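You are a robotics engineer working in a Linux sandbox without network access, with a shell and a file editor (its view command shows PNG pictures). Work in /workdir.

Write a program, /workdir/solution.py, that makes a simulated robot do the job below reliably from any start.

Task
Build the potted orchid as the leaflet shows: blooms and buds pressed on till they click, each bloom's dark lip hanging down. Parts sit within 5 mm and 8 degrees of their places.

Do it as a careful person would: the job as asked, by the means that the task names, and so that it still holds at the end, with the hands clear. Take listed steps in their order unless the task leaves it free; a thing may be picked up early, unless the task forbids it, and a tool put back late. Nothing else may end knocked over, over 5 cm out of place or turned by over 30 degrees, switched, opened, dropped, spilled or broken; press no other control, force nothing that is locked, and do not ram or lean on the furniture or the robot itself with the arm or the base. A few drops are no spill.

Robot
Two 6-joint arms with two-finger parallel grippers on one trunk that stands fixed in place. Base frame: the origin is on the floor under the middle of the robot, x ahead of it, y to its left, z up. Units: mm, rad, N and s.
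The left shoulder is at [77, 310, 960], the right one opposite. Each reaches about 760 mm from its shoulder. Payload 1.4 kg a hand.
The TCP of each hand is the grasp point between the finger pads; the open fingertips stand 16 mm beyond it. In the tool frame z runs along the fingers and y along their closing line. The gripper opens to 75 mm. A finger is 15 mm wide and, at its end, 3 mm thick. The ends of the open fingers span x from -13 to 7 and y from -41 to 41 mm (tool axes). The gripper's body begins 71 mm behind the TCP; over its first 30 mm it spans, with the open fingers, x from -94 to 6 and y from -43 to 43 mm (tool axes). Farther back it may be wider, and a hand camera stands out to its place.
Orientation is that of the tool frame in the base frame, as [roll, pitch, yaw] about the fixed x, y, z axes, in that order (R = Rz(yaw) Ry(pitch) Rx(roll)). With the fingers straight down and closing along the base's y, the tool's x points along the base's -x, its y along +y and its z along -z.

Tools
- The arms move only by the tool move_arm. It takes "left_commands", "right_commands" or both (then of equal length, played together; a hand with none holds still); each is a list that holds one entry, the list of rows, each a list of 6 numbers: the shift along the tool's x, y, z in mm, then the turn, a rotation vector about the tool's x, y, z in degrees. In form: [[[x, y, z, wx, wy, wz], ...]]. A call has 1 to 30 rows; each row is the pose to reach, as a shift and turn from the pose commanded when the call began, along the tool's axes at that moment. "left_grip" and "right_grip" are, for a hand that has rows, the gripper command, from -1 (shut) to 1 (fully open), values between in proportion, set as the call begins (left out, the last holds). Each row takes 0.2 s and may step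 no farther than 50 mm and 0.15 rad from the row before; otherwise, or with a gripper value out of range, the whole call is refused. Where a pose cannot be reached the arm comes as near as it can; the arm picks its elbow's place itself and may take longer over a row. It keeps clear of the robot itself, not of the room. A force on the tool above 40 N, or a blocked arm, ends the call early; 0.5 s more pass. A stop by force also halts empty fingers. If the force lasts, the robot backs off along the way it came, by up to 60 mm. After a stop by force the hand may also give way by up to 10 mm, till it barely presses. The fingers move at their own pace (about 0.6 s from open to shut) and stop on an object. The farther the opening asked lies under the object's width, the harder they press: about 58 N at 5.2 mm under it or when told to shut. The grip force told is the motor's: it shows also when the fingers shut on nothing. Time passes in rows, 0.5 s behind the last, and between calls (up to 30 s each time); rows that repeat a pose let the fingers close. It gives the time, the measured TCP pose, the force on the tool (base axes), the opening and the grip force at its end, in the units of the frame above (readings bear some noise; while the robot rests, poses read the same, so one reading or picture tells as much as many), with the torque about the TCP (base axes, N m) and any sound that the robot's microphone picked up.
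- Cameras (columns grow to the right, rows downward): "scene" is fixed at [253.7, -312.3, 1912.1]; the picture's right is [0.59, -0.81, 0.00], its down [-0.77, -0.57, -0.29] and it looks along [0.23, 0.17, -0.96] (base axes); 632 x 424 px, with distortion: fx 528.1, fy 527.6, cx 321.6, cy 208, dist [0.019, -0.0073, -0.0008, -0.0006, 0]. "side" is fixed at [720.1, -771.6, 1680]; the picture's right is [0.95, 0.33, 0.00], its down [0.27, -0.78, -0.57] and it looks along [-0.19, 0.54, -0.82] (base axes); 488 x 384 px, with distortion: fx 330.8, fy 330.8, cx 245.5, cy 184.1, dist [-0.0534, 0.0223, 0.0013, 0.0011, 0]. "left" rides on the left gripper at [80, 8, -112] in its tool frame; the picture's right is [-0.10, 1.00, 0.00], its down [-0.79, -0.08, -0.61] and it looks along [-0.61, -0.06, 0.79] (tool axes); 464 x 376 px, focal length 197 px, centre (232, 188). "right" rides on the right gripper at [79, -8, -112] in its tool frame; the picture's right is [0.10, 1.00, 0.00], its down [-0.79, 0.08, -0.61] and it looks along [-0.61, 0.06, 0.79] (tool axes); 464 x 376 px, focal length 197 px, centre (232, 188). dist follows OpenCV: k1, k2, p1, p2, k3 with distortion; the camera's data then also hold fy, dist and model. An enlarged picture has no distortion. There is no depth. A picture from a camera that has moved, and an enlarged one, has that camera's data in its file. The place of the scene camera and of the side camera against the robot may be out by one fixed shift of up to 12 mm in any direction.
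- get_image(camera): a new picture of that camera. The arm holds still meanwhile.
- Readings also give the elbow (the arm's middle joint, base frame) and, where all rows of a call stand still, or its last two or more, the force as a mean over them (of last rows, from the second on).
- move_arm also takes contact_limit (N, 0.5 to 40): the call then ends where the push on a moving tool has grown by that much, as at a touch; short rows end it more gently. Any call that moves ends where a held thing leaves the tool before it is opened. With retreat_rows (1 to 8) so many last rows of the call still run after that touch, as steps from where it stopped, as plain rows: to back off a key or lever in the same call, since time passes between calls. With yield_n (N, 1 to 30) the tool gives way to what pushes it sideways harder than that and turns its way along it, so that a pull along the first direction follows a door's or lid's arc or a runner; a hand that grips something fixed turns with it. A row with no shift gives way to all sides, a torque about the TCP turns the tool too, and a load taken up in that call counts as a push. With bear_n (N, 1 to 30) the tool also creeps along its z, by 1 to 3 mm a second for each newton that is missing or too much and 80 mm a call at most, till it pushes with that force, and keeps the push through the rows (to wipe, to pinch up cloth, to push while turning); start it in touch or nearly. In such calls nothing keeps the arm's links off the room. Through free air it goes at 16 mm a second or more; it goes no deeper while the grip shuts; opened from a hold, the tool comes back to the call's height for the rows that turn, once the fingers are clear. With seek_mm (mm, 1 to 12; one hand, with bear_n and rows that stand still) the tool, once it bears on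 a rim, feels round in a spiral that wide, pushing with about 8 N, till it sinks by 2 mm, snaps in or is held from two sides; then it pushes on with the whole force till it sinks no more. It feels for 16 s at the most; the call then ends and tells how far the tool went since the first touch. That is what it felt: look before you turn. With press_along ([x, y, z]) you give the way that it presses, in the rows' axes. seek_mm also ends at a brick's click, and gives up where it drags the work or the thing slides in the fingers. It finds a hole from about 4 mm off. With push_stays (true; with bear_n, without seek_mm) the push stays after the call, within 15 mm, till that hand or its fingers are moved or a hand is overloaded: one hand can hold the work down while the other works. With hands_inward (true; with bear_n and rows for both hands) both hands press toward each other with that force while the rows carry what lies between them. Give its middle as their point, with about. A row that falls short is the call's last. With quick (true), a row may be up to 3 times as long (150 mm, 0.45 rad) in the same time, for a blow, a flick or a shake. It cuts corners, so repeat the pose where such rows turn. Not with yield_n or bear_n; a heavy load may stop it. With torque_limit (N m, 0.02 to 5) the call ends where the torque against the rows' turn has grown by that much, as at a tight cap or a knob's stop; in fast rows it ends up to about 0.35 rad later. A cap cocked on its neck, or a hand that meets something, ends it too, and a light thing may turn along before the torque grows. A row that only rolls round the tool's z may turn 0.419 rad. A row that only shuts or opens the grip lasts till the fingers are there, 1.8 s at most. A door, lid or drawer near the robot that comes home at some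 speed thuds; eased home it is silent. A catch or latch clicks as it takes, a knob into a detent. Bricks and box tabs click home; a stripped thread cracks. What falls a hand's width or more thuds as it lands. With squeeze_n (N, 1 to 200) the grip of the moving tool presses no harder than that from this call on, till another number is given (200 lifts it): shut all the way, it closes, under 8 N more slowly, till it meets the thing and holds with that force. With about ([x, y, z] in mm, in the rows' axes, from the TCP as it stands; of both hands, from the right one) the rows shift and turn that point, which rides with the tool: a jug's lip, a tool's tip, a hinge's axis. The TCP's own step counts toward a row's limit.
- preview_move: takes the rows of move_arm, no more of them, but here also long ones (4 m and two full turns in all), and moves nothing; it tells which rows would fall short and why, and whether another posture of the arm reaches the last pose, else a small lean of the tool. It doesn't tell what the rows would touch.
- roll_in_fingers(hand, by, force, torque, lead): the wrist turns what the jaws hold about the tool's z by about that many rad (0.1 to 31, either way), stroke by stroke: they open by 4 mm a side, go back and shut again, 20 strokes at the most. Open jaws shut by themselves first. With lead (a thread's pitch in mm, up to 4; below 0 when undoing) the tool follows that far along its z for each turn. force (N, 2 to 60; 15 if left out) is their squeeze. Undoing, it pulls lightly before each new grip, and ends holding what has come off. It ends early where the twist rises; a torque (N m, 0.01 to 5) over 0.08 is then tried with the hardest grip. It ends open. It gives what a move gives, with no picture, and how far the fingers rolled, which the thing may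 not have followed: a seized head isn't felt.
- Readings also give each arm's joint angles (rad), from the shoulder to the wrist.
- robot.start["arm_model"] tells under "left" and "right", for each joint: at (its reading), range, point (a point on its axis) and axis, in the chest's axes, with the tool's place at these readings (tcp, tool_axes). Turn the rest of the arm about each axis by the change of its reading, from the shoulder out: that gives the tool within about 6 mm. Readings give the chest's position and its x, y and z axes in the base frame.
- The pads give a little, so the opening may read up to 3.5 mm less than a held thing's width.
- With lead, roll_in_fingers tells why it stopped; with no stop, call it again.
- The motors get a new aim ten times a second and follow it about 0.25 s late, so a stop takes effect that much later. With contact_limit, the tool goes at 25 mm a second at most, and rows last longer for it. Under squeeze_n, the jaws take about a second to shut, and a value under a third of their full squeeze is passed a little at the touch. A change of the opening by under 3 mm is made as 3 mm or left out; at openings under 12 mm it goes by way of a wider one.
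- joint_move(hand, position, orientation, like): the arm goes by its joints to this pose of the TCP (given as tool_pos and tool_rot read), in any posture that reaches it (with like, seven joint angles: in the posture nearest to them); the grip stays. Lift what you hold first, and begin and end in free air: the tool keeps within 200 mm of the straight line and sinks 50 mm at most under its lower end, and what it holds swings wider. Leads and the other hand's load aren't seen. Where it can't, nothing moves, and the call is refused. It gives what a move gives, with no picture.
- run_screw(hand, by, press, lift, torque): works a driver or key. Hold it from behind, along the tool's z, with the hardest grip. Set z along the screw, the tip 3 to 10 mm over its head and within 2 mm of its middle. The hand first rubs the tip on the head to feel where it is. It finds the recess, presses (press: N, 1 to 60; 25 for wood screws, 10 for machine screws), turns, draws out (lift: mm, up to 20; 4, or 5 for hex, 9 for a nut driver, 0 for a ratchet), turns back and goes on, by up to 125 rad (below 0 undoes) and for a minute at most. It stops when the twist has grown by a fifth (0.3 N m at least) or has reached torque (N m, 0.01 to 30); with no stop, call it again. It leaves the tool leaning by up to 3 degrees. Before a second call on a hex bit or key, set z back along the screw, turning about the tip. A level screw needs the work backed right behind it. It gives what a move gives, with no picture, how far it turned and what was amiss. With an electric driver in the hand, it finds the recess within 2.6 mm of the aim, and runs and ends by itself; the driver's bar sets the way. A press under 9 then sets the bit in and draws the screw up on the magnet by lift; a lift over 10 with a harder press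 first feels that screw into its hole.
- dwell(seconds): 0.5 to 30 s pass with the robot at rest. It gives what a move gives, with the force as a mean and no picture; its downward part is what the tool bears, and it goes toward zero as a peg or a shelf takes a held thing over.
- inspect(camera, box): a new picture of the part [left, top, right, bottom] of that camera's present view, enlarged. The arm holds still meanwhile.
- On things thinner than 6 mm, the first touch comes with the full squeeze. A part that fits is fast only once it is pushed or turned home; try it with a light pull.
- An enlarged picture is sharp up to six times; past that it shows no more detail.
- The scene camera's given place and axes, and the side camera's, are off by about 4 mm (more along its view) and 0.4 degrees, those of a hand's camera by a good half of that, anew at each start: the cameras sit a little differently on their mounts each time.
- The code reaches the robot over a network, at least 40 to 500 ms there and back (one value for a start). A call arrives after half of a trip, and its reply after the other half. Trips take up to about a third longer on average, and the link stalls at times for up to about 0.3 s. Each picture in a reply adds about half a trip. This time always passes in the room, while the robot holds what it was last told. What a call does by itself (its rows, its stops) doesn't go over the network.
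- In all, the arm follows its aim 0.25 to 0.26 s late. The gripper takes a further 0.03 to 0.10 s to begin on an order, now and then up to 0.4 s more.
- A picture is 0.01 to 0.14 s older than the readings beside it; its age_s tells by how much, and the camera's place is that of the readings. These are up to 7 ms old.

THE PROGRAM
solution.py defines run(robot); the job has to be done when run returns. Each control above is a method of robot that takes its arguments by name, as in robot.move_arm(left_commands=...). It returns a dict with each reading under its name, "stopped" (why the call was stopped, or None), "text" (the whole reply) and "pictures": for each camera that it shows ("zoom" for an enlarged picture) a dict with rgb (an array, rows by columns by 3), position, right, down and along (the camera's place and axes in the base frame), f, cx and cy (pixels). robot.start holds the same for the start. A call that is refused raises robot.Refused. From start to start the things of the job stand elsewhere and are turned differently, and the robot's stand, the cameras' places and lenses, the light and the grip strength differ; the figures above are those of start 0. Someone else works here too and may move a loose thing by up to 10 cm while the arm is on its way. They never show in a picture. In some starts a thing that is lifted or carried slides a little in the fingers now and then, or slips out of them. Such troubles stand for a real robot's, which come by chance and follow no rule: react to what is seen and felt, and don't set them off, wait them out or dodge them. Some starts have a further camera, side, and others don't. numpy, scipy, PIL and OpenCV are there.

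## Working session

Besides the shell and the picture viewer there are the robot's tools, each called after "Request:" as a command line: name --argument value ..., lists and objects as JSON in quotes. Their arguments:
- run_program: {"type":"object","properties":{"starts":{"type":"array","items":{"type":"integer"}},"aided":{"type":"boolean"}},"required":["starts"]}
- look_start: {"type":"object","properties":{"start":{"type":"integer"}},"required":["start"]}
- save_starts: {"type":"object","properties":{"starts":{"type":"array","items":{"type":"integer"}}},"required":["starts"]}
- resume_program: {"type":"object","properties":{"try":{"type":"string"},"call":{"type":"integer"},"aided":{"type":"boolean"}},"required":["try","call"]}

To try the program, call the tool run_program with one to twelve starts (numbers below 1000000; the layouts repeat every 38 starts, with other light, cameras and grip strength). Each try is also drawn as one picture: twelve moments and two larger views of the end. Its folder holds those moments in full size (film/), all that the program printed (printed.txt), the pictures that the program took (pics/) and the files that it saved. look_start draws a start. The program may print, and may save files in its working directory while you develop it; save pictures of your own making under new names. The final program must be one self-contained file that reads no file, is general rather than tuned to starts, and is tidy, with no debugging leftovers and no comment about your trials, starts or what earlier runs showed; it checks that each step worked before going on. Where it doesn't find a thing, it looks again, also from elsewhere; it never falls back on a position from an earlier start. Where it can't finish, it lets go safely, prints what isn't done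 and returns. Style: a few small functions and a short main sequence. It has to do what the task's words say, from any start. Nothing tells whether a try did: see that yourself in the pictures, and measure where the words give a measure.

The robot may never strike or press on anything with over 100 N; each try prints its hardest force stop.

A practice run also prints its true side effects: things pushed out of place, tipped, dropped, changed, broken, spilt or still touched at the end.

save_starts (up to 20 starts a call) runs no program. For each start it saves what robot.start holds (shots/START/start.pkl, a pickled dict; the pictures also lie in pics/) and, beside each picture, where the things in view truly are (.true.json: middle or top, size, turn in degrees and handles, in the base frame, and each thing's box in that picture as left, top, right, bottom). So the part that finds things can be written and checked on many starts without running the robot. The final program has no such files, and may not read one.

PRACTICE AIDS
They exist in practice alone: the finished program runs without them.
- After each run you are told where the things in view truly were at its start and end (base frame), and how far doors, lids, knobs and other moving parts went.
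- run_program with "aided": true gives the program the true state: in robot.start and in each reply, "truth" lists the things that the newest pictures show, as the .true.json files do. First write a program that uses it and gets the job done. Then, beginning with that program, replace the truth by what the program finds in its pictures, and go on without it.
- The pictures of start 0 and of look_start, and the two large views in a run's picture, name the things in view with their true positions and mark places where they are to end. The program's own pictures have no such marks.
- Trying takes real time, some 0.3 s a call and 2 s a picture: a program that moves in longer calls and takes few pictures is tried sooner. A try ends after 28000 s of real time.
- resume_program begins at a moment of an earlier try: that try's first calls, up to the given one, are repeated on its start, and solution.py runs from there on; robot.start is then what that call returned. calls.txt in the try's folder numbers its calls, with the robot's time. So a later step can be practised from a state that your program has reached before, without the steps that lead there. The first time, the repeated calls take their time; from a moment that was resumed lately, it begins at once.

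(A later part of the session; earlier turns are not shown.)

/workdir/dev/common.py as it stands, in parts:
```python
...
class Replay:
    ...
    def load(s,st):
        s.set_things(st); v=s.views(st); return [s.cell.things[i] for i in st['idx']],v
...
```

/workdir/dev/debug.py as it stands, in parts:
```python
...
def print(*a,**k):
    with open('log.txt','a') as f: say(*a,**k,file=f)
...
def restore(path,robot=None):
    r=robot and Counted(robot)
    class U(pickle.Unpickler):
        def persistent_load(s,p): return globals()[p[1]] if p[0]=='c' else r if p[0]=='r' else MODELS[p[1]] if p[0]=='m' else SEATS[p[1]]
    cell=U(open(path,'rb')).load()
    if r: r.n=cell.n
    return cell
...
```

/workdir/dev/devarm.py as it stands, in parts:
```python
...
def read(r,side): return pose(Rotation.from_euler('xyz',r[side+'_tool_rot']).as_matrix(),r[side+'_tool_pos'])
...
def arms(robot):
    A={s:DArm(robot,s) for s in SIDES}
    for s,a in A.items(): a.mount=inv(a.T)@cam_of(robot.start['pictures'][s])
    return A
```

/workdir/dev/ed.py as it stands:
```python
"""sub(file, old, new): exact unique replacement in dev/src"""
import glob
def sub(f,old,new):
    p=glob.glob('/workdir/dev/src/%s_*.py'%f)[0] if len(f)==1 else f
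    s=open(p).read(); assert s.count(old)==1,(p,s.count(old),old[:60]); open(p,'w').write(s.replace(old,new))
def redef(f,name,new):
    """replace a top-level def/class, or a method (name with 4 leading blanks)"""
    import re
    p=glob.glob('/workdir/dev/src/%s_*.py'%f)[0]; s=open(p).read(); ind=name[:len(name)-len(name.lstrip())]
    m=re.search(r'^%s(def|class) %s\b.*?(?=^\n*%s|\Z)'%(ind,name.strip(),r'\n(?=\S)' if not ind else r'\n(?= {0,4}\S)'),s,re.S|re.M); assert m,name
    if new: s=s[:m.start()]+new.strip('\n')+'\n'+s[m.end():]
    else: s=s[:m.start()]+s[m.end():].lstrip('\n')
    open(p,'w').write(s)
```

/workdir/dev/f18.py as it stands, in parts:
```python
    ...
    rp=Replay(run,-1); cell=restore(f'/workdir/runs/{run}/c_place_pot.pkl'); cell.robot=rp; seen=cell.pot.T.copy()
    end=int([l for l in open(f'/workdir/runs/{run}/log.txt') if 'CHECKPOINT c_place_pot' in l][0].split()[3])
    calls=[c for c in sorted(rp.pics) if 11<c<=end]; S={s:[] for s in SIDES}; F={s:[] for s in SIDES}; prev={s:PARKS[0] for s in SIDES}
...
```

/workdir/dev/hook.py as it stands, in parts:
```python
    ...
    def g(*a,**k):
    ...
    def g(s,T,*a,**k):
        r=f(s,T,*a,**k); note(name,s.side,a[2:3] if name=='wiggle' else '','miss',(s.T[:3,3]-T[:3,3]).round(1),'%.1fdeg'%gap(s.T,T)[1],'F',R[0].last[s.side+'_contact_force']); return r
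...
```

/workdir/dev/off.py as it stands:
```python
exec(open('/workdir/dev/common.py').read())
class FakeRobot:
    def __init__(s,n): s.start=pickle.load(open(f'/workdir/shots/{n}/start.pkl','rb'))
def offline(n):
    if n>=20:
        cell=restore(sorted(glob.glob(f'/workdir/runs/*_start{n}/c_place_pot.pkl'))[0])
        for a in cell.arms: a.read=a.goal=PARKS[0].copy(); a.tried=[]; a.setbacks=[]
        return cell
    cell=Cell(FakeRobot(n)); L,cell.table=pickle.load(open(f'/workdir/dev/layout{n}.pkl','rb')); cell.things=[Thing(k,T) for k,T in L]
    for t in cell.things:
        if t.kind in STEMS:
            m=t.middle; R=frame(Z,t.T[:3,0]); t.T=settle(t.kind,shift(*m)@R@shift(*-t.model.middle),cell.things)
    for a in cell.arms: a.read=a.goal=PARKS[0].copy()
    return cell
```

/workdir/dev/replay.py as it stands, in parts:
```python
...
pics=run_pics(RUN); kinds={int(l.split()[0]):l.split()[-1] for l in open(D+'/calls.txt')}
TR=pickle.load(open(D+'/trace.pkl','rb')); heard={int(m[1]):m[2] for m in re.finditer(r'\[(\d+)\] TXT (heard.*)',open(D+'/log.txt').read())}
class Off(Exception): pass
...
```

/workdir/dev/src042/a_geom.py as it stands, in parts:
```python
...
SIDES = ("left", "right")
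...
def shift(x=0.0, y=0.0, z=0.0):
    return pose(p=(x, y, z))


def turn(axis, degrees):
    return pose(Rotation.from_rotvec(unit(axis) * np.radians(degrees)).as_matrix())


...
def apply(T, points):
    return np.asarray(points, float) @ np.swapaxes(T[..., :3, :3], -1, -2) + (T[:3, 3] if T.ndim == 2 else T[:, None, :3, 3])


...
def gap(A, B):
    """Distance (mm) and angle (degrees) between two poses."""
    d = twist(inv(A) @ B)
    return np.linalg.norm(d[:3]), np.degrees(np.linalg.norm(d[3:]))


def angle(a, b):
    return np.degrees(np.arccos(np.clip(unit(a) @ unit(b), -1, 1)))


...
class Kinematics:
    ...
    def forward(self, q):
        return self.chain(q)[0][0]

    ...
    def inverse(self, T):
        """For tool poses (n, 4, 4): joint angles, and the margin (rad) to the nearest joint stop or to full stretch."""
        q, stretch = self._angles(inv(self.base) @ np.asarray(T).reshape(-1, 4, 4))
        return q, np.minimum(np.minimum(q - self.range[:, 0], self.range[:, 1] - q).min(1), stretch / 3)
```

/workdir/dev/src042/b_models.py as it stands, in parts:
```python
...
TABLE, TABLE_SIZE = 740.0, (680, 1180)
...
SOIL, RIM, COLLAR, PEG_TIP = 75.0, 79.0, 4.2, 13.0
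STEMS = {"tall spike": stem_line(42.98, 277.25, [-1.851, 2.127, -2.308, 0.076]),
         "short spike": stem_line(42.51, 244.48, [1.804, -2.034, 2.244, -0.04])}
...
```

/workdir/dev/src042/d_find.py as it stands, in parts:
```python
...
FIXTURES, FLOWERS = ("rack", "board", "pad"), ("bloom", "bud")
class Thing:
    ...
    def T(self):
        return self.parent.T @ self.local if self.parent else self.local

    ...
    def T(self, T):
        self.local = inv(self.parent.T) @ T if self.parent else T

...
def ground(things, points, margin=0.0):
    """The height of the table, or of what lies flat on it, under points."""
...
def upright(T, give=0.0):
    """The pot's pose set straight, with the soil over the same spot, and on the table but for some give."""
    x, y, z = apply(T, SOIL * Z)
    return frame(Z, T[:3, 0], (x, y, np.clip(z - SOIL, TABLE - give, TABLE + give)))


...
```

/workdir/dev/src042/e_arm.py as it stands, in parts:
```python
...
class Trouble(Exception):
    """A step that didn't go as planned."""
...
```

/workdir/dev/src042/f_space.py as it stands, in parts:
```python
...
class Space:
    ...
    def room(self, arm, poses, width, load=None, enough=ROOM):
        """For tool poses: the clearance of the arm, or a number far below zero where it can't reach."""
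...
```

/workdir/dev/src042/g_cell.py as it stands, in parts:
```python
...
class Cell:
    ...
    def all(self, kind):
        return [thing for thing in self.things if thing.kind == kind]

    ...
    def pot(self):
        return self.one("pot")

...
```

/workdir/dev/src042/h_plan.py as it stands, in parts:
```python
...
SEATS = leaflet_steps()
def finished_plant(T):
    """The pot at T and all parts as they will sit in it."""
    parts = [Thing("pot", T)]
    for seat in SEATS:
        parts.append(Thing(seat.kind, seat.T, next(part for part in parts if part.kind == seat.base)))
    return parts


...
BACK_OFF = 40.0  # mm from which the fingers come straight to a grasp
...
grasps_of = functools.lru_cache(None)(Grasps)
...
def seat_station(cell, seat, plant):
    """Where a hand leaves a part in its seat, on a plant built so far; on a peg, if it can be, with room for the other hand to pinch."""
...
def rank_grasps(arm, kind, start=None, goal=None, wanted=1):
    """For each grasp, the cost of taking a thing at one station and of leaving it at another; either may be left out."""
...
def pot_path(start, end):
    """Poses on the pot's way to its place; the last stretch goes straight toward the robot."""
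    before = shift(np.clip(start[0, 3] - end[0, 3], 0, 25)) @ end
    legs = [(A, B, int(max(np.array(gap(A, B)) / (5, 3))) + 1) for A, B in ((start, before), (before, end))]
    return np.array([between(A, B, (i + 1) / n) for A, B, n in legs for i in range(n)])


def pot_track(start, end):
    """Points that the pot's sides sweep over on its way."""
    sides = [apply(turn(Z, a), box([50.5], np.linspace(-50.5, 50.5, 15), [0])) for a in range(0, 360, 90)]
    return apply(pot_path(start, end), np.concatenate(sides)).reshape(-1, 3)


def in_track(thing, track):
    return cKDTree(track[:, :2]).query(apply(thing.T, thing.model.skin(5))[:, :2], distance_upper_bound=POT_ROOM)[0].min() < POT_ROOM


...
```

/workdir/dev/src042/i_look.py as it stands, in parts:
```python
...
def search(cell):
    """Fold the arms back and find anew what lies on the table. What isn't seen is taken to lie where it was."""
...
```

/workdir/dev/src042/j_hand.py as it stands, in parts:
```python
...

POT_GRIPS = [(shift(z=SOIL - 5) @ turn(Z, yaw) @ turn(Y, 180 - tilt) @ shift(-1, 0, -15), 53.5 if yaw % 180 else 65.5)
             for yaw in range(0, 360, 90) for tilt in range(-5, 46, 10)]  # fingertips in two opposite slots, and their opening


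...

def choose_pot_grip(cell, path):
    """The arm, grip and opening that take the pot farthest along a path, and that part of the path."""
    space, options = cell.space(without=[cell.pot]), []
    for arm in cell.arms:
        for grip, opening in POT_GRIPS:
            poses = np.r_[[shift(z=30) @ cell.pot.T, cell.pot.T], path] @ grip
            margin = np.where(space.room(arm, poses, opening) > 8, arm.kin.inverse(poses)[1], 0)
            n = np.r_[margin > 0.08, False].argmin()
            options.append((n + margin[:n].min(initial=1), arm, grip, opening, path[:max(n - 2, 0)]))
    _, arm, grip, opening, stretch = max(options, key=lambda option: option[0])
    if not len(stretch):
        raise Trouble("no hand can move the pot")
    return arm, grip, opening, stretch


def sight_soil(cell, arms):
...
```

View /workdir/runs/042_start21/film.png

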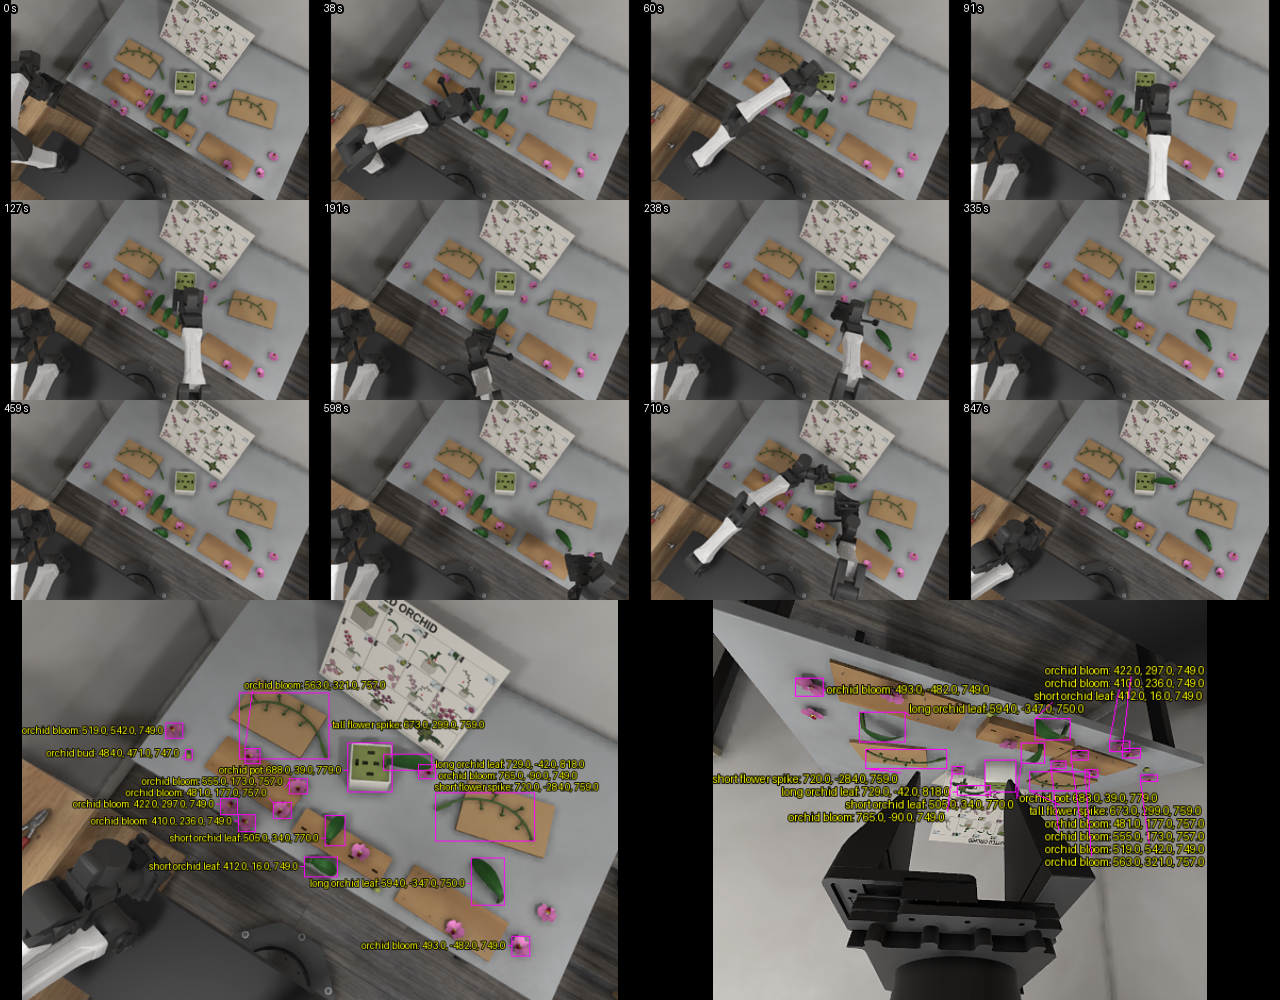

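```bash
cd /workdir; export OMP_NUM_THREADS=1 OPENBLAS_NUM_THREADS=1
cat > /tmp/e1.py <<'EOF'
import sys; sys.path.insert(0,'/workdir/dev')
from ed import *
sub('j','''POT_GRIPS = [(shift(z=SOIL - 5) @ turn(Z, yaw) @ turn(Y, 180 - tilt) @ shift(-1, 0, -15), 53.5 if yaw % 180 else 65.5)
             for yaw in range(0, 360, 90) for tilt in range(-5, 46, 10)]  # fingertips in two opposite slots, and their opening
''','''POT_GRIPS = [(turn(Z, yaw) @ shift(max(tilt - 30, 0) / 5, 0, SOIL - np.interp(tilt, (35, 70), (5, 1))) @ turn(Y, 180 - tilt) @ shift(-1, 0, -15),
              53.5 if yaw % 180 else 65.5, tilt)  # fingertips in two opposite slots, their opening and their tilt
             for yaw in range(0, 360, 90) for tilt in (-5, 5, 15, 25, 35, 45, 52, 58, 64, 70)]
''')
redef('j','choose_pot_grip','''
def choose_pot_grip(cell, path):
    """The arm, grip and opening that take the pot farthest along a path, and that part of the path. A flat hand takes it a short way only."""
    space, options = cell.space(without=[cell.pot]), []
    for arm in cell.arms:
        for grip, opening, tilt in POT_GRIPS:
            poses = np.r_[[shift(z=30) @ cell.pot.T, cell.pot.T], path[:14] if tilt > 45 else path] @ grip
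            margin = np.where(space.room(arm, poses, opening) > 8, arm.kin.inverse(poses)[1], 0)
            n = np.r_[margin > 0.06, False].argmin()
            options.append((n + margin[:n].min(initial=1) - max(tilt - 45, 0) / 50, arm, grip, opening, path[:max(n - 2, 0)]))
    _, arm, grip, opening, stretch = max(options, key=lambda option: option[0])
    if not len(stretch):
        raise Trouble("no hand can move the pot")
    return arm, grip, opening, stretch
''')
EOF
python /tmp/e1.py
cat > dev/f23.py <<'EOF'
exec(open('/workdir/dev/off.py').read())
for n,place,start in (20,shift(516,-65,740),None),(21,shift(568,-135,740)@turn(Z,-10),None),(21,shift(568,-135,740),shift(730,0,740)),(21,shift(568,-135,740),shift(730,0,740)@turn(Z,45)),(21,shift(568,-135,740),shift(710,60,740)@turn(Z,20)):
    cell=offline(n)
    if start is not None: cell.pot.T=start
    track=pot_track(cell.pot.T,place)
    cell.things=[t for t in cell.things if not(t.loose and in_track(t,track))]
    print(n,cell.pot.T[:2,3])
    for _ in range(6):
        if np.less(gap(upright(cell.pot.T), place), (7, 3)).all(): break
        try: arm,grip,op,st=choose_pot_grip(cell,pot_path(upright(cell.pot.T),place))
        except Trouble as e: print(e); break
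        print('  ',arm.side,'tilt %.0f'%angle(grip[:3,2],-Z),op,len(st),st[-1][:2,3],arm.kin.inverse(cell.pot.T@grip)[1]); cell.pot.T=st[-1]
EOF
python dev/f23.py
(python dev/f11.py 20 > /tmp/f11_20.txt 2>&1 &) ; (python dev/f11.py 21 > /tmp/f11_21.txt 2>&1 &) ; sleep 420; cat /tmp/f11_2?.txt
```

```text
20 [641.29  14.2 ]
   left tilt 52 65.5 14 [587.29 -28.44] [0.15]
   right tilt 45 65.5 18 [516. -65.] [0.27]
21 [681.52  33.27]
   right tilt 64 65.5 14 [649.75 -27.13] [0.12]
   right tilt 52 65.5 14 [617.97 -87.54] [0.19]
   right tilt 45 65.5 16 [ 568. -135.] [0.26]
21 [730.   0.]
no hand can move the pot
21 [730.   0.]
   left tilt 70 53.5 14 [680.82 -48.46] [0.09]
   right tilt 52 65.5 14 [631.64 -96.92] [0.12]
   right tilt 45 65.5 17 [ 568. -135.] [0.26]
21 [710.  60.]
   left tilt 70 65.5 11 [682.02  13.37] [0.12]
   right tilt 64 65.5 14 [646.41 -45.98] [0.15]
   right tilt 45 65.5 27 [ 568. -135.] [0.13]
START 20 [641.  14.] [516. -65.] [lle(469,-84) r1.7>541,-274] [bbu(596,-91) r0.7>435,-243] | [bbl(565,-184) r2.6>542,163] [bbl(682,-96) r1.9>451,-359] |  0:r1.7 1:r2.2 2:r1.2 3:[sle(450,-151) r3.4>545,-260] r2.4 4:l3.2{a113} 5:l0.9 6:l0.9 7:l0.9 8:l1.1 9:l1.3 10:r0.2 11:r1.1 12:r2.2 13:l3.0 14:[bbl(542,163) l0.4>469,305] l1.3 15:[bbl(451,-359) r0.7>429,44] l1.5 16:[bbl(371,-421) r0.4>428,24] l0.8 17:[bbl(531,-569) r1.3>466,195] l0.6 18:l5.1 time 310
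START 21 [682.  33.] [ 568. -135.] [lle(519,-40) r0.5>587,-352] [bbl(669,-91) r1.9>480,-54] | !! nohold |  0:r0.4 1:[lle(587,-352) r0.1>586,-414] [lle(586,-414) r0.1>589,-386] [lle(589,-386) r0.1>601,-349] [lle(601,-349) r0.2>587,-420] [lle(587,-420) r0.4>585,-287] !! no grasp takes a long leaf to its place  2:r0.4 3:r4.0 4:l2.4 5:l1.4 6:l0.1 7:l0.1 8:l0.3 9:l1.1 10:l1.5 11:[bbu(476,462) l1.2>473,67] r2.4 12:r3.9{a77} 13:[bbl(480,-54) l0.5>510,285] l1.1 14:[bbl(589,-510) r1.7>490,187] l1.1 15:[bbl(441,-338) r0.7>485,71] l0.8 16:[bbl(489,-488) r0.5>473,7] l0.8 17:!! nohold  18:!! nohold  time 278
```

```bash
cd /workdir; export OMP_NUM_THREADS=1 OPENBLAS_NUM_THREADS=1; grep -n "RESTS\b.*=\|^LAID\|^ANY_WAY" -A3 dev/src/d_find.py dev/src/c_vision.py | head -30
cat > dev/f24.py <<'EOF'
exec(open('/workdir/dev/off.py').read())
cell=offline(21)
for place in shift(568,-135,740),shift(568,-135,740)@turn(Z,-15),shift(568,-100,740)@turn(Z,15),shift(568,135,740):
  plant=finished_plant(place); print(place[:2,3],np.degrees(np.arcsin(place[1,0])).round())
  for i in 0,1,2,3:
    goal=seat_station(cell,SEATS[i],plant[:i+1]); g=grasps_of(SEATS[i].kind)
    for arm in cell.arms:
        c=rank_grasps(arm,SEATS[i].kind,goal=goal,wanted=1000); k=np.argsort(c)[:np.isfinite(c).sum()]
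        seen=[]
        for j in k:
            if all(angle(g.T[j][:3,2],g.T[s][:3,2])>25 or abs(g.T[j][:3,1]@g.T[s][:3,1])<0.7 for s in seen): seen.append(j)
        print('  seat',i,arm.side,len(k),*['%.1f z%s y%s;'%(c[j],g.T[j][:3,2].round(1),g.T[j][:3,1].round(1)) for j in seen])
EOF
python dev/f24.py
```

```text
dev/src/d_find.py:9:RESTS = {  # the ways in which a thing can lie: which of its own directions is up
dev/src/d_find.py-10-    "long leaf": leaning(3, 10, 18, 28) + [(0, 0.98, 0.18), (0, -0.98, 0.18), (0.21, 0, -0.98)],
dev/src/d_find.py-11-    "short leaf": leaning(3, 12, 27, 42) + [(0.08, 0.99, 0.13), (0.08, -0.99, 0.13), (0.55, 0, -0.83)],
dev/src/d_find.py-12-    "bloom": [Z, (0, 0.1, -1)] + [(0.57 * np.cos(a), 0.57 * np.sin(a), 0.82) for a in np.radians(range(30, 360, 60))],
--
dev/src/d_find.py:14:ANY_WAY = [(np.sqrt(1 - z * z) * np.cos(2.4 * i), np.sqrt(1 - z * z) * np.sin(2.4 * i), z) for i, z in enumerate(np.linspace(-0.98, 0.98, 50))]
dev/src/d_find.py:15:LAID = {"long leaf": leaning(18)[0], "short leaf": leaning(27)[0], **{kind: RESTS[kind][0] for kind in ("bloom", "bud", *STEMS)}}
dev/src/d_find.py-16-COUNTS = {"pot": 1, "rack": 1, "board": 2, "pad": 2, "bloom": 11, "bud": 2, "long leaf": 2, "short leaf": 2, "tall spike": 1, "short spike": 1}
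dev/src/d_find.py-17-SEARCH = {  # for each colour: the least area of a patch (mm2), pixels per mm and step (degrees) of the search
dev/src/d_find.py-18-    "soil": (2500, 0.5, 6), "wood": (3000, 0.25, 4), "petal": (250, 0.9, 15), "stem": (150, 0.4, 4), "leaf": (80, 0.5, 10), "bud": (80, 1.2, 20)}
[ 568. -135.] 0.0
  seat 0 left 0
  seat 0 right 106 1.1 z[ 0.9  0.  -0.4] y[-0.  1.  0.]; 2.5 z[ 0.6  0.  -0.8] y[ 0. -1. -0.];
  seat 1 left 0
  seat 1 right 0
  seat 2 left 53 1.5 z[ 1.   0.  -0.3] y[-0.  1.  0.];
  seat 2 right 103 0.3 z[ 0.9  0.  -0.5] y[-0.  1.  0.];
  seat 3 left 0
  seat 3 right 3 3.9 z[-0.3  0.  -1. ] y[-0. -1. -0.];
[ 568. -135.] -15.0
  seat 0 left 0
  seat 0 right 126 0.3 z[ 0.9  0.  -0.4] y[-0.  1.  0.]; 4.3 z[ 0.6  0.  -0.8] y[-0.  1.  0.];
  seat 1 left 0
  seat 1 right 6 2.6 z[-0.5  0.  -0.9] y[-0. -1. -0.];
  seat 2 left 69 0.6 z[ 1.   0.  -0.3] y[-0.  1.  0.];
  seat 2 right 103 0.3 z[ 0.9  0.  -0.5] y[-0.  1.  0.];
  seat 3 left 0
  seat 3 right 3 4.1 z[-0.3  0.  -1. ] y[-0. -1. -0.];
[ 568. -100.] 15.0
  seat 0 left 0
  seat 0 right 0
  seat 1 left 0
  seat 1 right 0
  seat 2 left 53 1.9 z[ 1.   0.  -0.3] y[-0.  1.  0.];
  seat 2 right 103 0.3 z[ 0.9  0.  -0.5] y[-0.  1.  0.];
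  seat 3 left 0
  seat 3 right 3 4.1 z[-0.3  0.  -1. ] y[-0. -1. -0.];
[568. 135.] 0.0
  seat 0 left 1 2.3 z[-0.5  0.  -0.9] y[-0. -1. -0.];
  seat 0 right 0
  seat 1 left 45 2.4 z[ 0.3  0.  -1. ] y[ 0. -1. -0.];
  seat 1 right 0
  seat 2 left 103 0.3 z[ 0.9  0.  -0.5] y[-0.  1.  0.];
  seat 2 right 33 3.7 z[ 1.   0.  -0.2] y[-0.  1.  0.];
  seat 3 left 15 1.8 z[-0.3  0.  -1. ] y[-0. -1. -0.];
  seat 3 right 0
```

```bash
cd /workdir; export OMP_NUM_THREADS=1 OPENBLAS_NUM_THREADS=1
cat > dev/f25.py <<'EOF'
exec(open('/workdir/dev/off.py').read())
cell=offline(21)
plant=finished_plant(shift(z=TABLE)); fixtures=[t for t in cell.things if t.kind in FIXTURES]
for t in fixtures: print(t.kind,t.T[:2,3],np.degrees(np.arctan2(t.T[1,0],t.T[0,0])).round(), apply(t.T,t.model.vertices).min(0)[:2],apply(t.T,t.model.vertices).max(0)[:2])
needs=[(i-1,(clear_pinches if part.kind in FLOWERS else clear_grasps)(cell.table, part.kind, part.T, plant[:i])) for i, part in enumerate(plant) if i and part.kind not in STEMS]
def margin(arm, poses): return np.minimum(arm.kin.inverse(poses)[1], arm.kin.inverse(poses @ shift(z=-BACK_OFF))[1] + 0.03)
def blocked(T): return (ground(fixtures, pot_track(T,T), 5) > TABLE).any()
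yaws=range(-50,41,10)
print('     ',*['%14d'%a for a in yaws])
for y in range(-260,261,40):
    out=[]
    for yaw in yaws:
        T=next(T for T in (shift(x,y,TABLE)@turn(Z,yaw) for x in range(440,700,4)) if not blocked(T))
        m=[(min(max((margin(arm, shift(4,0,-TABLE)@T@turn(Z,off)@poses)-0.03*cost).max() for arm in cell.arms) for off in (-2.5,2.5)),i) for i,(poses,cost) in needs]
        out.append('%3d %5.2f #%-2d|'%(T[0,3],*min(m)))
    print('%5d'%y,*out)
EOF
python dev/f25.py
```

```text
pad [ 753.17 -328.3 ] 12.0 [ 661.81 -452.03] [ 844.52 -204.58]
pad [689.36 318.  ] 0.0 [619.89 206.21] [758.84 429.8 ]
board [ 474.74 -314.41] -2.0 [ 419.3  -445.43] [ 530.18 -183.4 ]
board [516.41 279.17] 177.0 [458.3  147.19] [574.53 411.16]
rack [476.1   -7.91] -0.0 [ 440.74 -131.01] [511.46 115.19]
                 -50            -40            -30            -20            -10              0             10             20             30             40Traceback (most recent call last):
  File "/workdir/dev/f25.py", line 13, in <module>
    T=next(T for T in (shift(x,y,TABLE)@turn(Z,yaw) for x in range(440,700,4)) if not blocked(T))
StopIteration
```

```bash
cd /workdir; export OMP_NUM_THREADS=1 OPENBLAS_NUM_THREADS=1
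sed -i 's/for y in range(-260,261,40)/for y in range(-170,141,25)/; s/for x in range(440,700,4)) if not blocked(T))/for x in range(540,700,4)) if not blocked(T) or T[0,3]>690)/' dev/f25.py; python dev/f25.py
```

```text
pad [ 753.17 -328.3 ] 12.0 [ 661.81 -452.03] [ 844.52 -204.58]
pad [689.36 318.  ] 0.0 [619.89 206.21] [758.84 429.8 ]
board [ 474.74 -314.41] -2.0 [ 419.3  -445.43] [ 530.18 -183.4 ]
board [516.41 279.17] 177.0 [458.3  147.19] [574.53 411.16]
rack [476.1   -7.91] -0.0 [ 440.74 -131.01] [511.46 115.19]
                 -50            -40            -30            -20            -10              0             10             20             30             40
 -170 588 -0.24 #11| 596 -0.24 #11| 608 -0.26 #11| 600 -0.23 #11| 596 -0.12 #1 | 588 -0.20 #17| 584 -0.18 #13| 584 -0.18 #13| 588 -0.19 #13| 588 -0.20 #13|
 -145 584 -0.25 #11| 576 -0.21 #11| 568 -0.18 #11| 580 -0.20 #11| 596 -0.13 #1 | 588 -0.19 #17| 584 -0.19 #13| 584 -0.19 #13| 588 -0.21 #13| 584 -0.21 #13|
 -120 588 -0.28 #11| 588 -0.27 #11| 584 -0.24 #11| 576 -0.21 #11| 572  0.01 #1 | 568 -0.20 #17| 576 -0.19 #17| 584 -0.21 #13| 588 -0.23 #13| 588 -0.23 #13|
  -95 588 -0.31 #11| 588 -0.30 #11| 588 -0.28 #11| 584 -0.26 #11| 576 -0.10 #11| 568 -0.13 #15| 576 -0.19 #17| 584 -0.23 #13| 588 -0.25 #13| 588 -0.26 #13|
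  -70 588 -0.34 #11| 588 -0.32 #11| 588 -0.29 #11| 584 -0.27 #11| 576 -0.13 #11| 568 -0.14 #1 | 576 -0.20 #17| 584 -0.26 #13| 588 -0.28 #13| 588 -0.28 #13|
  -45 588 -0.33 #11| 588 -0.29 #11| 588 -0.26 #11| 584 -0.24 #11| 576 -0.15 #11| 568 -0.13 #1 | 576 -0.22 #15| 584 -0.25 #13| 588 -0.30 #13| 588 -0.31 #13|
  -20 588 -0.30 #11| 588 -0.26 #11| 588 -0.23 #11| 584 -0.21 #11| 576 -0.17 #13| 568 -0.14 #3 | 576 -0.22 #17| 584 -0.28 #17| 588 -0.34 #13| 588 -0.34 #13|
    5 588 -0.28 #11| 588 -0.24 #11| 588 -0.21 #11| 584 -0.21 #13| 576 -0.21 #13| 568 -0.11 #3 | 576 -0.21 #15| 584 -0.31 #17| 588 -0.37 #13| 588 -0.38 #13|
   30 588 -0.26 #11| 588 -0.22 #11| 588 -0.23 #13| 584 -0.24 #13| 576 -0.24 #13| 568 -0.15 #13| 576 -0.16 #15| 584 -0.30 #15| 588 -0.41 #13| 588 -0.42 #13|
   55 588 -0.23 #11| 588 -0.20 #11| 588 -0.20 #13| 584 -0.22 #13| 576 -0.21 #13| 568 -0.19 #13| 576 -0.13 #15| 584 -0.26 #17| 588 -0.43 #13| 588 -0.46 #13|
   80 588 -0.21 #11| 588 -0.18 #11| 592 -0.19 #1 | 600 -0.23 #13| 576 -0.18 #13| 568 -0.16 #13| 576 -0.16 #17| 584 -0.23 #17| 588 -0.41 #13| 588 -0.50 #13|
  105 600 -0.22 #11| 604 -0.21 #11| 604 -0.19 #1 | 608 -0.23 #13| 612 -0.24 #13| 620 -0.27 #13| 628 -0.18 #17| 612 -0.27 #13| 600 -0.40 #13| 600 -0.53 #13|
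  130 628 -0.27 #11| 620 -0.24 #11| 620 -0.20 #11| 616 -0.23 #13| 616 -0.23 #13| 620 -0.25 #13| 628 -0.21 #13| 632 -0.30 #13| 636 -0.38 #13| 628 -0.48 #13|
```

```bash
cd /workdir; export OMP_NUM_THREADS=1 OPENBLAS_NUM_THREADS=1
cat > dev/f26.py <<'EOF'
exec(open('/workdir/dev/common.py').read())
import re
for d in sorted(glob.glob('/workdir/runs/04[0-2]_start*')):
    if not os.path.exists(d+'/trace.pkl'): continue
    tr=pickle.load(open(d+'/trace.pkl','rb')); cell=restore(d+'/c_place_pot.pkl'); L=open(d+'/log.txt').read().split('\n')
    for i,l in enumerate(L):
        m=re.search(r'\[(\d+)\|\d+\] take (\w+) (\w+ leaf)(.*)',l)
        if not m: continue
        n=int(m.group(1)); arm=cell.arms[SIDES.index(m.group(2))]
        ex=[x for x in L[max(i-8,0):i] if 'grasp' in x]; 
        a=[t for t in tr if t[0]<=n and t[1]==arm.side][-1]; b=next(t for t in tr if t[0]>n and t[1]==arm.side)
        A,B=(arm.kin.forward(t[3]+arm.offsets) for t in (a,b))
        print(d[-11:],n,m.group(3),re.search(r'@(\[.*?\])',ex[-1]).group(1) if ex else '','moved',(B-A)[:3,3].round(1),'%.1fdeg'%gap(A,B)[1],'F',b[5],m.group(4)[-8:])
EOF
python dev/f26.py
```

```text
/040_start1 75 long leaf [470 -37 769] moved [-0.2 -0.2 33.6] 0.3deg F [-0.5, 0.6, -4.6]  tilt 51
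/040_start1 92 short leaf [ 540 -109  748] moved [ 1.2  0.4 35.2] 0.2deg F [-1.2, 0.2, -4.0]  tilt 43
/040_start1 111 short leaf [510  28 746] moved [-1.9 -2.5 34.9] 0.8deg F [-0.8, -1.4, -3.2]  tilt 48
/040_start1 171 long leaf [370 -38 746] moved [-0.6  0.7 35.8] 0.2deg F [-0.4, -0.6, -3.1]  tilt 48
/040_start1 259 short leaf [ 457 -501  749] moved [ 0.1 -0.5 38.5] 0.2deg F [-1.0, 1.2, -3.0]  tilt 40
/040_start1 297 short leaf [ 550 -337  747] moved [-3.5 -0.4 35. ] 0.6deg F [-1.4, 0.5, -3.9]  tilt 21
/040_start1 337 short leaf [415 526 753] moved [-0.  -0.6 35.9] 0.2deg F [-1.3, -1.3, -4.2] ] tilt 8
/040_start1 353 short leaf [448 170 810] moved [  95.4 -218.5   31.9] 134.3deg F [0.6, 0.4, 3.0]  tilt 54
/040_start1 535 short leaf [ 540 -446  743] moved [ 0.5  0.5 37.6] 0.1deg F [0.0, -0.5, -3.9]  tilt 57
/040_start1 555 short leaf [544 111 750] moved [-0.1  1.6 34.4] 0.2deg F [-1.4, 1.2, -5.8]  tilt 32
040_start10 132 long leaf [331 157 774] moved [-0.1 -1.4 34.5] 0.3deg F [0.1, -0.7, -3.7] ] tilt 4
040_start10 150 long leaf [ 497 -222  761] moved [ 0.8  0.5 35.6] 0.3deg F [-0.5, -0.5, -4.4]  tilt 47
040_start10 186 long leaf [332  20 772] moved [ 1.8  0.7 36.6] 0.1deg F [-0.6, 0.0, -4.7]  tilt 20
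040_start10 204 long leaf [ 482 -230  761] moved [ 0.3  0.1 35.6] 0.0deg F [-0.9, 1.1, -4.1]  tilt 12
040_start10 296 short leaf [549 193 749] moved [-0.7  0.5 33.8] 0.5deg F [-1.2, 0.4, -5.0]  tilt 57
040_start10 310 short leaf [413  88 835] moved [  70.8 -132.4    9.9] 77.2deg F [1.8, -1.1, 4.3]  tilt 54
040_start10 384 short leaf [225   5 754] moved [ 0.1 -1.4 32.9] 0.1deg F [0.9, -1.0, -4.4]  tilt 21
040_start10 405 short leaf [ 528 -198  761] moved [ 0.9  0.3 36.6] 0.4deg F [0.2, -0.7, -3.4]  tilt 27
040_start12 90 short leaf [351 -59 771] moved [ 0.7 -0.5 34.4] 0.3deg F [-0.6, -0.6, -4.4]  tilt 27
040_start12 152 long leaf [369 142 772] moved [-0.3 -0.8 37.6] 0.5deg F [-1.1, 1.3, -3.6]  tilt 22
040_start12 165 long leaf [352 173 820] moved [  72.8 -151.5   19.2] 29.4deg F [7.3, 2.7, -3.1]  tilt 52
040_start12 279 long leaf [313  18 751] moved [ 0.6  2.  35.9] 0.6deg F [-0.3, -0.8, -3.8] ] tilt 0
040_start12 297 long leaf [ 427 -454  751] moved [ 0.1  0.4 36.3] 0.3deg F [-2.2, 0.3, -4.0]  tilt 24
040_start12 331 short leaf [ 493 -289  763] moved [ 2.2  0.4 37.8] 0.5deg F [-2.0, -1.8, -3.7]  tilt 21
040_start12 378 short leaf [352  78 772] moved [-0.7 -2.  34.8] 0.1deg F [-2.4, -0.1, -3.7]  tilt 21
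040_start12 399 short leaf [ 421 -489  750] moved [ 3.4 -0.6 37.9] 0.4deg F [-0.9, 0.2, -3.3]  tilt 26
/040_start3 72 long leaf [428 -83 769] moved [-1.9 -1.9 34.2] 0.2deg F [-1.1, -0.3, -5.5]  tilt 45
/040_start3 89 short leaf [ 402 -149  770] moved [ 0.7  0.2 35.4] 0.2deg F [-1.6, 0.0, -4.3]  tilt 21
/040_start3 130 long leaf [315 -99 749] moved [ 0.2 -0.  33.9] 0.3deg F [-0.5, 0.2, -5.3]  tilt 48
/040_start3 179 long leaf [ 379 -543  750] moved [-0.1  0.  35.4] 0.1deg F [-0.7, 0.8, -3.4]  tilt 24
/040_start3 212 short leaf [ 486 -486  749] moved [ 0.6  0.  36. ] 0.3deg F [-0.7, 0.3, -4.0]  tilt 21
/040_start3 276 short leaf [495  31 749] moved [-2.3  1.2 33.5] 0.6deg F [-0.4, 0.8, -5.0]  tilt 45
/040_start3 294 short leaf [402 119 751] moved [-2.6 -4.2 33.6] 0.5deg F [-1.2, -0.8, -3.6]  tilt 27
/041_start0 74 long leaf [469 -91 769] moved [ 0.2 -0.  33.7] 0.3deg F [0.1, -2.0, -5.1]  tilt 63
/041_start0 93 short leaf [ 450 -159  770] moved [ 0.3 -0.5 35.5] 0.1deg F [-1.7, 0.3, -5.7]  tilt 56
/041_start0 199 long leaf [469  48 770] moved [ 0.3  1.8 33.9] 0.7deg F [-0.1, -1.2, -3.9]  tilt 63
/041_start0 275 long leaf [ 549 -360  750] moved [ 2.   0.8 39.7] 0.6deg F [-0.1, -0.6, -5.3]  tilt 25
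/041_start0 333 long leaf [ 568 -290  754] moved [-0.7  0.6 37. ] 0.2deg F [-1.4, 0.0, -4.2]  tilt 48
/041_start0 353 long leaf [ 558 -335  754] moved [ 6.4 -1.3 47.4] 1.4deg F [-2.7, -0.6, -4.1]  tilt 29
/041_start0 817 short leaf [ 411 -557  751] moved [ 1.  -1.4 37.8] 0.3deg F [-0.4, 0.9, -3.6]  tilt 34
/041_start0 853 short leaf [482 -25 762] moved [ 1.1 -0.2 34.8] 0.1deg F [-1.8, 0.3, -5.1]  tilt 34
/041_start0 871 short leaf [ 578 -264  748] moved [ 0.3  0.9 36.3] 0.2deg F [-1.7, -1.1, -5.0]  tilt 45
/041_start1 69 long leaf [469 -32 770] moved [ 0.4 -0.8 35.4] 0.2deg F [-1.9, -1.1, -4.4]  tilt 27
/041_start1 90 short leaf [ 534 -105  754] moved [ 3.6  1.5 40.7] 0.9deg F [-2.1, -0.2, -3.9] ] tilt 8
/041_start1 110 short leaf [511  26 750] moved [-0.7 -1.9 33.6] 0.7deg F [0.0, -1.2, -3.8]  tilt 57
/041_start1 173 long leaf [369 -38 750] moved [ 1.2  1.7 37.2] 0.6deg F [-0.3, -1.1, -5.0]  tilt 48
/041_start1 209 long leaf [ 449 -508  752] moved [-1.3  0.2 38.4] 0.7deg F [-2.0, 1.2, -4.0]  tilt 42
/041_start1 250 short leaf [ 672 -469  750] moved [ 1.2 -0.3 39.4] 0.5deg F [-1.8, 0.6, -4.1]  tilt 46
/041_start1 281 short leaf [ 505 -465  749] moved [-1.6  1.5 36.7] 0.1deg F [-2.3, 0.0, -4.0]  tilt 33
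/041_start1 333 short leaf [ 503 -459  746] moved [-1.3  1.  36.9] 0.1deg F [-1.6, -0.5, -5.1]  tilt 55
/041_start1 354 short leaf [554 129 748] moved [-0.5  0.4 34.2] 0.1deg F [-0.6, 0.4, -4.6]  tilt 40
/041_start1 408 short leaf [ 539 -380  755] moved [ 1.2 -0.5 41.5] 0.1deg F [-2.0, 1.1, -5.3]  tilt 21
/041_start1 428 short leaf [ 448 -473  750] moved [-4.6  3.1 33.8] 1.0deg F [-0.9, 0.0, -4.6]  tilt 44
041_start14 70 long leaf [464 -74 767] moved [-1.2 -1.6 33.8] 0.7deg F [-1.5, -0.5, -5.7]  tilt 38
041_start14 159 long leaf [453  63 772] moved [-1.7 -1.4 31. ] 1.2deg F [-2.1, -1.1, -4.3]  tilt 63
041_start14 211 long leaf [ 511 -362  749] moved [-2.   1.1 35.4] 0.3deg F [-1.9, -0.2, -4.7]  tilt 43
041_start14 250 short leaf [434  -9 771] moved [ 0.5  0.6 34.5] 0.3deg F [0.5, 0.6, -5.1]  tilt 62
041_start14 425 short leaf [443 459 749] moved [ 0.4  0.7 37.4] 0.2deg F [-1.0, -1.6, -5.0]  tilt 33
041_start14 468 short leaf [ 615 -230  749] moved [-1.6 -0.5 32.6] 0.3deg F [-1.4, -0.1, -4.7]  tilt 26
041_start14 486 short leaf [ 516 -389  750] moved [-1.2  0.  34.2] 0.6deg F [-0.1, 0.8, -4.6]  tilt 39
/041_start6 71 short leaf [477 -23 750] moved [ 2.8  2.7 39.8] 0.6deg F [0.5, -0.8, -4.4]  tilt 22
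/041_start6 150 long leaf [416  61 772] moved [-0.2 -0.5 33. ] 0.3deg F [-0.2, -0.3, -5.1]  tilt 27
/041_start6 184 long leaf [365 -90 752] moved [ 1.5  0.1 34.9] 0.3deg F [-1.1, -0.8, -4.8]  tilt 24
/041_start6 238 short leaf [ 613 -155  749] moved [-4.1 -2.1 33.3] 0.4deg F [-1.5, 0.0, -4.8]  tilt 27
/041_start6 277 short leaf [ 511 -510  750] moved [-1.4  1.2 33.6] 0.4deg F [-1.3, 1.3, -4.6]  tilt 39
042_start20 72 long leaf [465 -84 769] moved [-1.1 -0.7 32.7] 0.4deg F [-1.4, -0.2, -4.8]  tilt 39
042_start20 201 long leaf [465  50 769] moved [ 0.9 -1.  35.2] 0.6deg F [2.4, -2.6, -5.6]  tilt 68
042_start20 218 long leaf [570 318 751] moved [ 0.2 -0.5 35.8] 0.4deg F [-1.5, -0.9, -3.8]  tilt 60
042_start20 357 long leaf [528 391 751] moved [-0.5 -0.8 33.9] 0.3deg F [-1.0, -0.3, -5.8]  tilt 59
042_start20 535 long leaf [602 150 749] moved [-0.5 -0.2 35.1] 0.5deg F [-0.8, 0.2, -4.5]  tilt 47
042_start21 71 long leaf [519 -39 768] moved [ 1.2  0.5 37.8] 0.6deg F [2.4, 3.1, -5.5]  tilt 74
042_start21 224 long leaf [517  97 768] moved [ 2.1 -1.2 38.4] 0.1deg F [3.0, -3.9, -5.4]  tilt 69
042_start22 69 long leaf [371 -26 771] moved [ 0.8  0.2 36. ] 0.4deg F [-1.2, -0.4, -3.1] ] tilt 8
042_start22 89 short leaf [466 -28 751] moved [-1.5  1.  35.2] 0.1deg F [-1.4, -0.1, -3.3]  tilt 21
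042_start22 152 long leaf [254 -16 750] moved [ 1.3  2.5 33.6] 0.6deg F [-0.7, -0.8, -5.7]  tilt 42
042_start22 173 long leaf [525  60 751] moved [ 0.6 -0.3 35.8] 0.3deg F [-1.3, -0.6, -4.2]  tilt 42
042_start22 229 long leaf [ 484 -379  769] moved [ 1.9  0.  38.1] 0.5deg F [-2.1, -0.2, -3.5]  tilt 55
042_start22 244 long leaf [363 121 895] moved [  57. -288.  -30.] 25.1deg F [-10.7, 9.9, -2.8]  tilt 42
042_start22 290 short leaf [ 355 -464  751] moved [ 1.5 -1.2 36.3] 0.5deg F [-0.4, 0.2, -4.7]  tilt 10
042_start22 344 short leaf [ 504 -373  761] moved [ 0.2  0.3 34.1] 0.0deg F [-0.3, 0.8, -5.0]  tilt 45
042_start22 372 short leaf [583 -69 750] moved [-1.1 -0.  36.1] 0.2deg F [-1.1, -1.3, -3.4]  tilt 46
042_start22 421 short leaf [352  42 772] moved [ 0.7 -0.9 37.7] 0.4deg F [-1.1, 0.2, -4.4]  tilt 14
042_start22 441 short leaf [ 359 -465  752] moved [ 0.1 -0.3 35.8] 0.2deg F [-1.0, 0.6, -5.5]  tilt 20
042_start23 73 long leaf [376 -93 769] moved [-3.  -2.3 32.6] 0.6deg F [-0.2, -0.9, -5.5]  tilt 39
042_start23 114 long leaf [ 482 -227  750] moved [-1.7  0.5 33.9] 0.1deg F [-0.1, -0.5, -4.7]  tilt 47
042_start23 153 long leaf [383  43 769] moved [-6.9 -2.  29. ] 1.6deg F [0.5, -1.7, -6.7] ] tilt 9
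042_start23 210 long leaf [ 527 -175  794] moved [ 0.8 -1.1 33.6] 0.4deg F [-1.4, -0.6, -4.4]  tilt 13
042_start23 384 long leaf [ 518 -545  754] moved [-2.   1.4 34.2] 0.4deg F [-1.6, -0.4, -4.1]  tilt 19
042_start23 547 long leaf [ 539 -320  784] moved [-1.4 -0.5 33.5] 0.7deg F [-1.3, 0.1, -4.6]  tilt 50
042_start23 564 long leaf [ 518 -539  773] moved [-4.6  2.  31.8] 0.8deg F [-0.9, 1.5, -4.8]  tilt 37
042_start23 579 long leaf [ 556 -256  973] moved [-40.8 109.  -81.1] 115.8deg F [12.2, -8.5, 0.2] tilt 103
042_start23 746 short leaf [686 -37 768] moved [ 0.4  0.  35.4] 0.2deg F [9.9, -3.3, -4.1]  tilt 69
042_start23 762 short leaf [537 146 900] moved [ -77.3 -195.1  -37.1] 130.5deg F [4.9, 4.4, -3.2]  tilt 88
042_start23 1101 short leaf [ 678 -342  758] moved [-4.4  1.2 33.5] 1.4deg F [0.0, -0.8, -4.4]  tilt 59
042_start23 1116 short leaf [494 180 903] moved [ -58.9 -306.5  -13.5] 103.0deg F [0.0, -0.7, 2.4]  tilt 23
```

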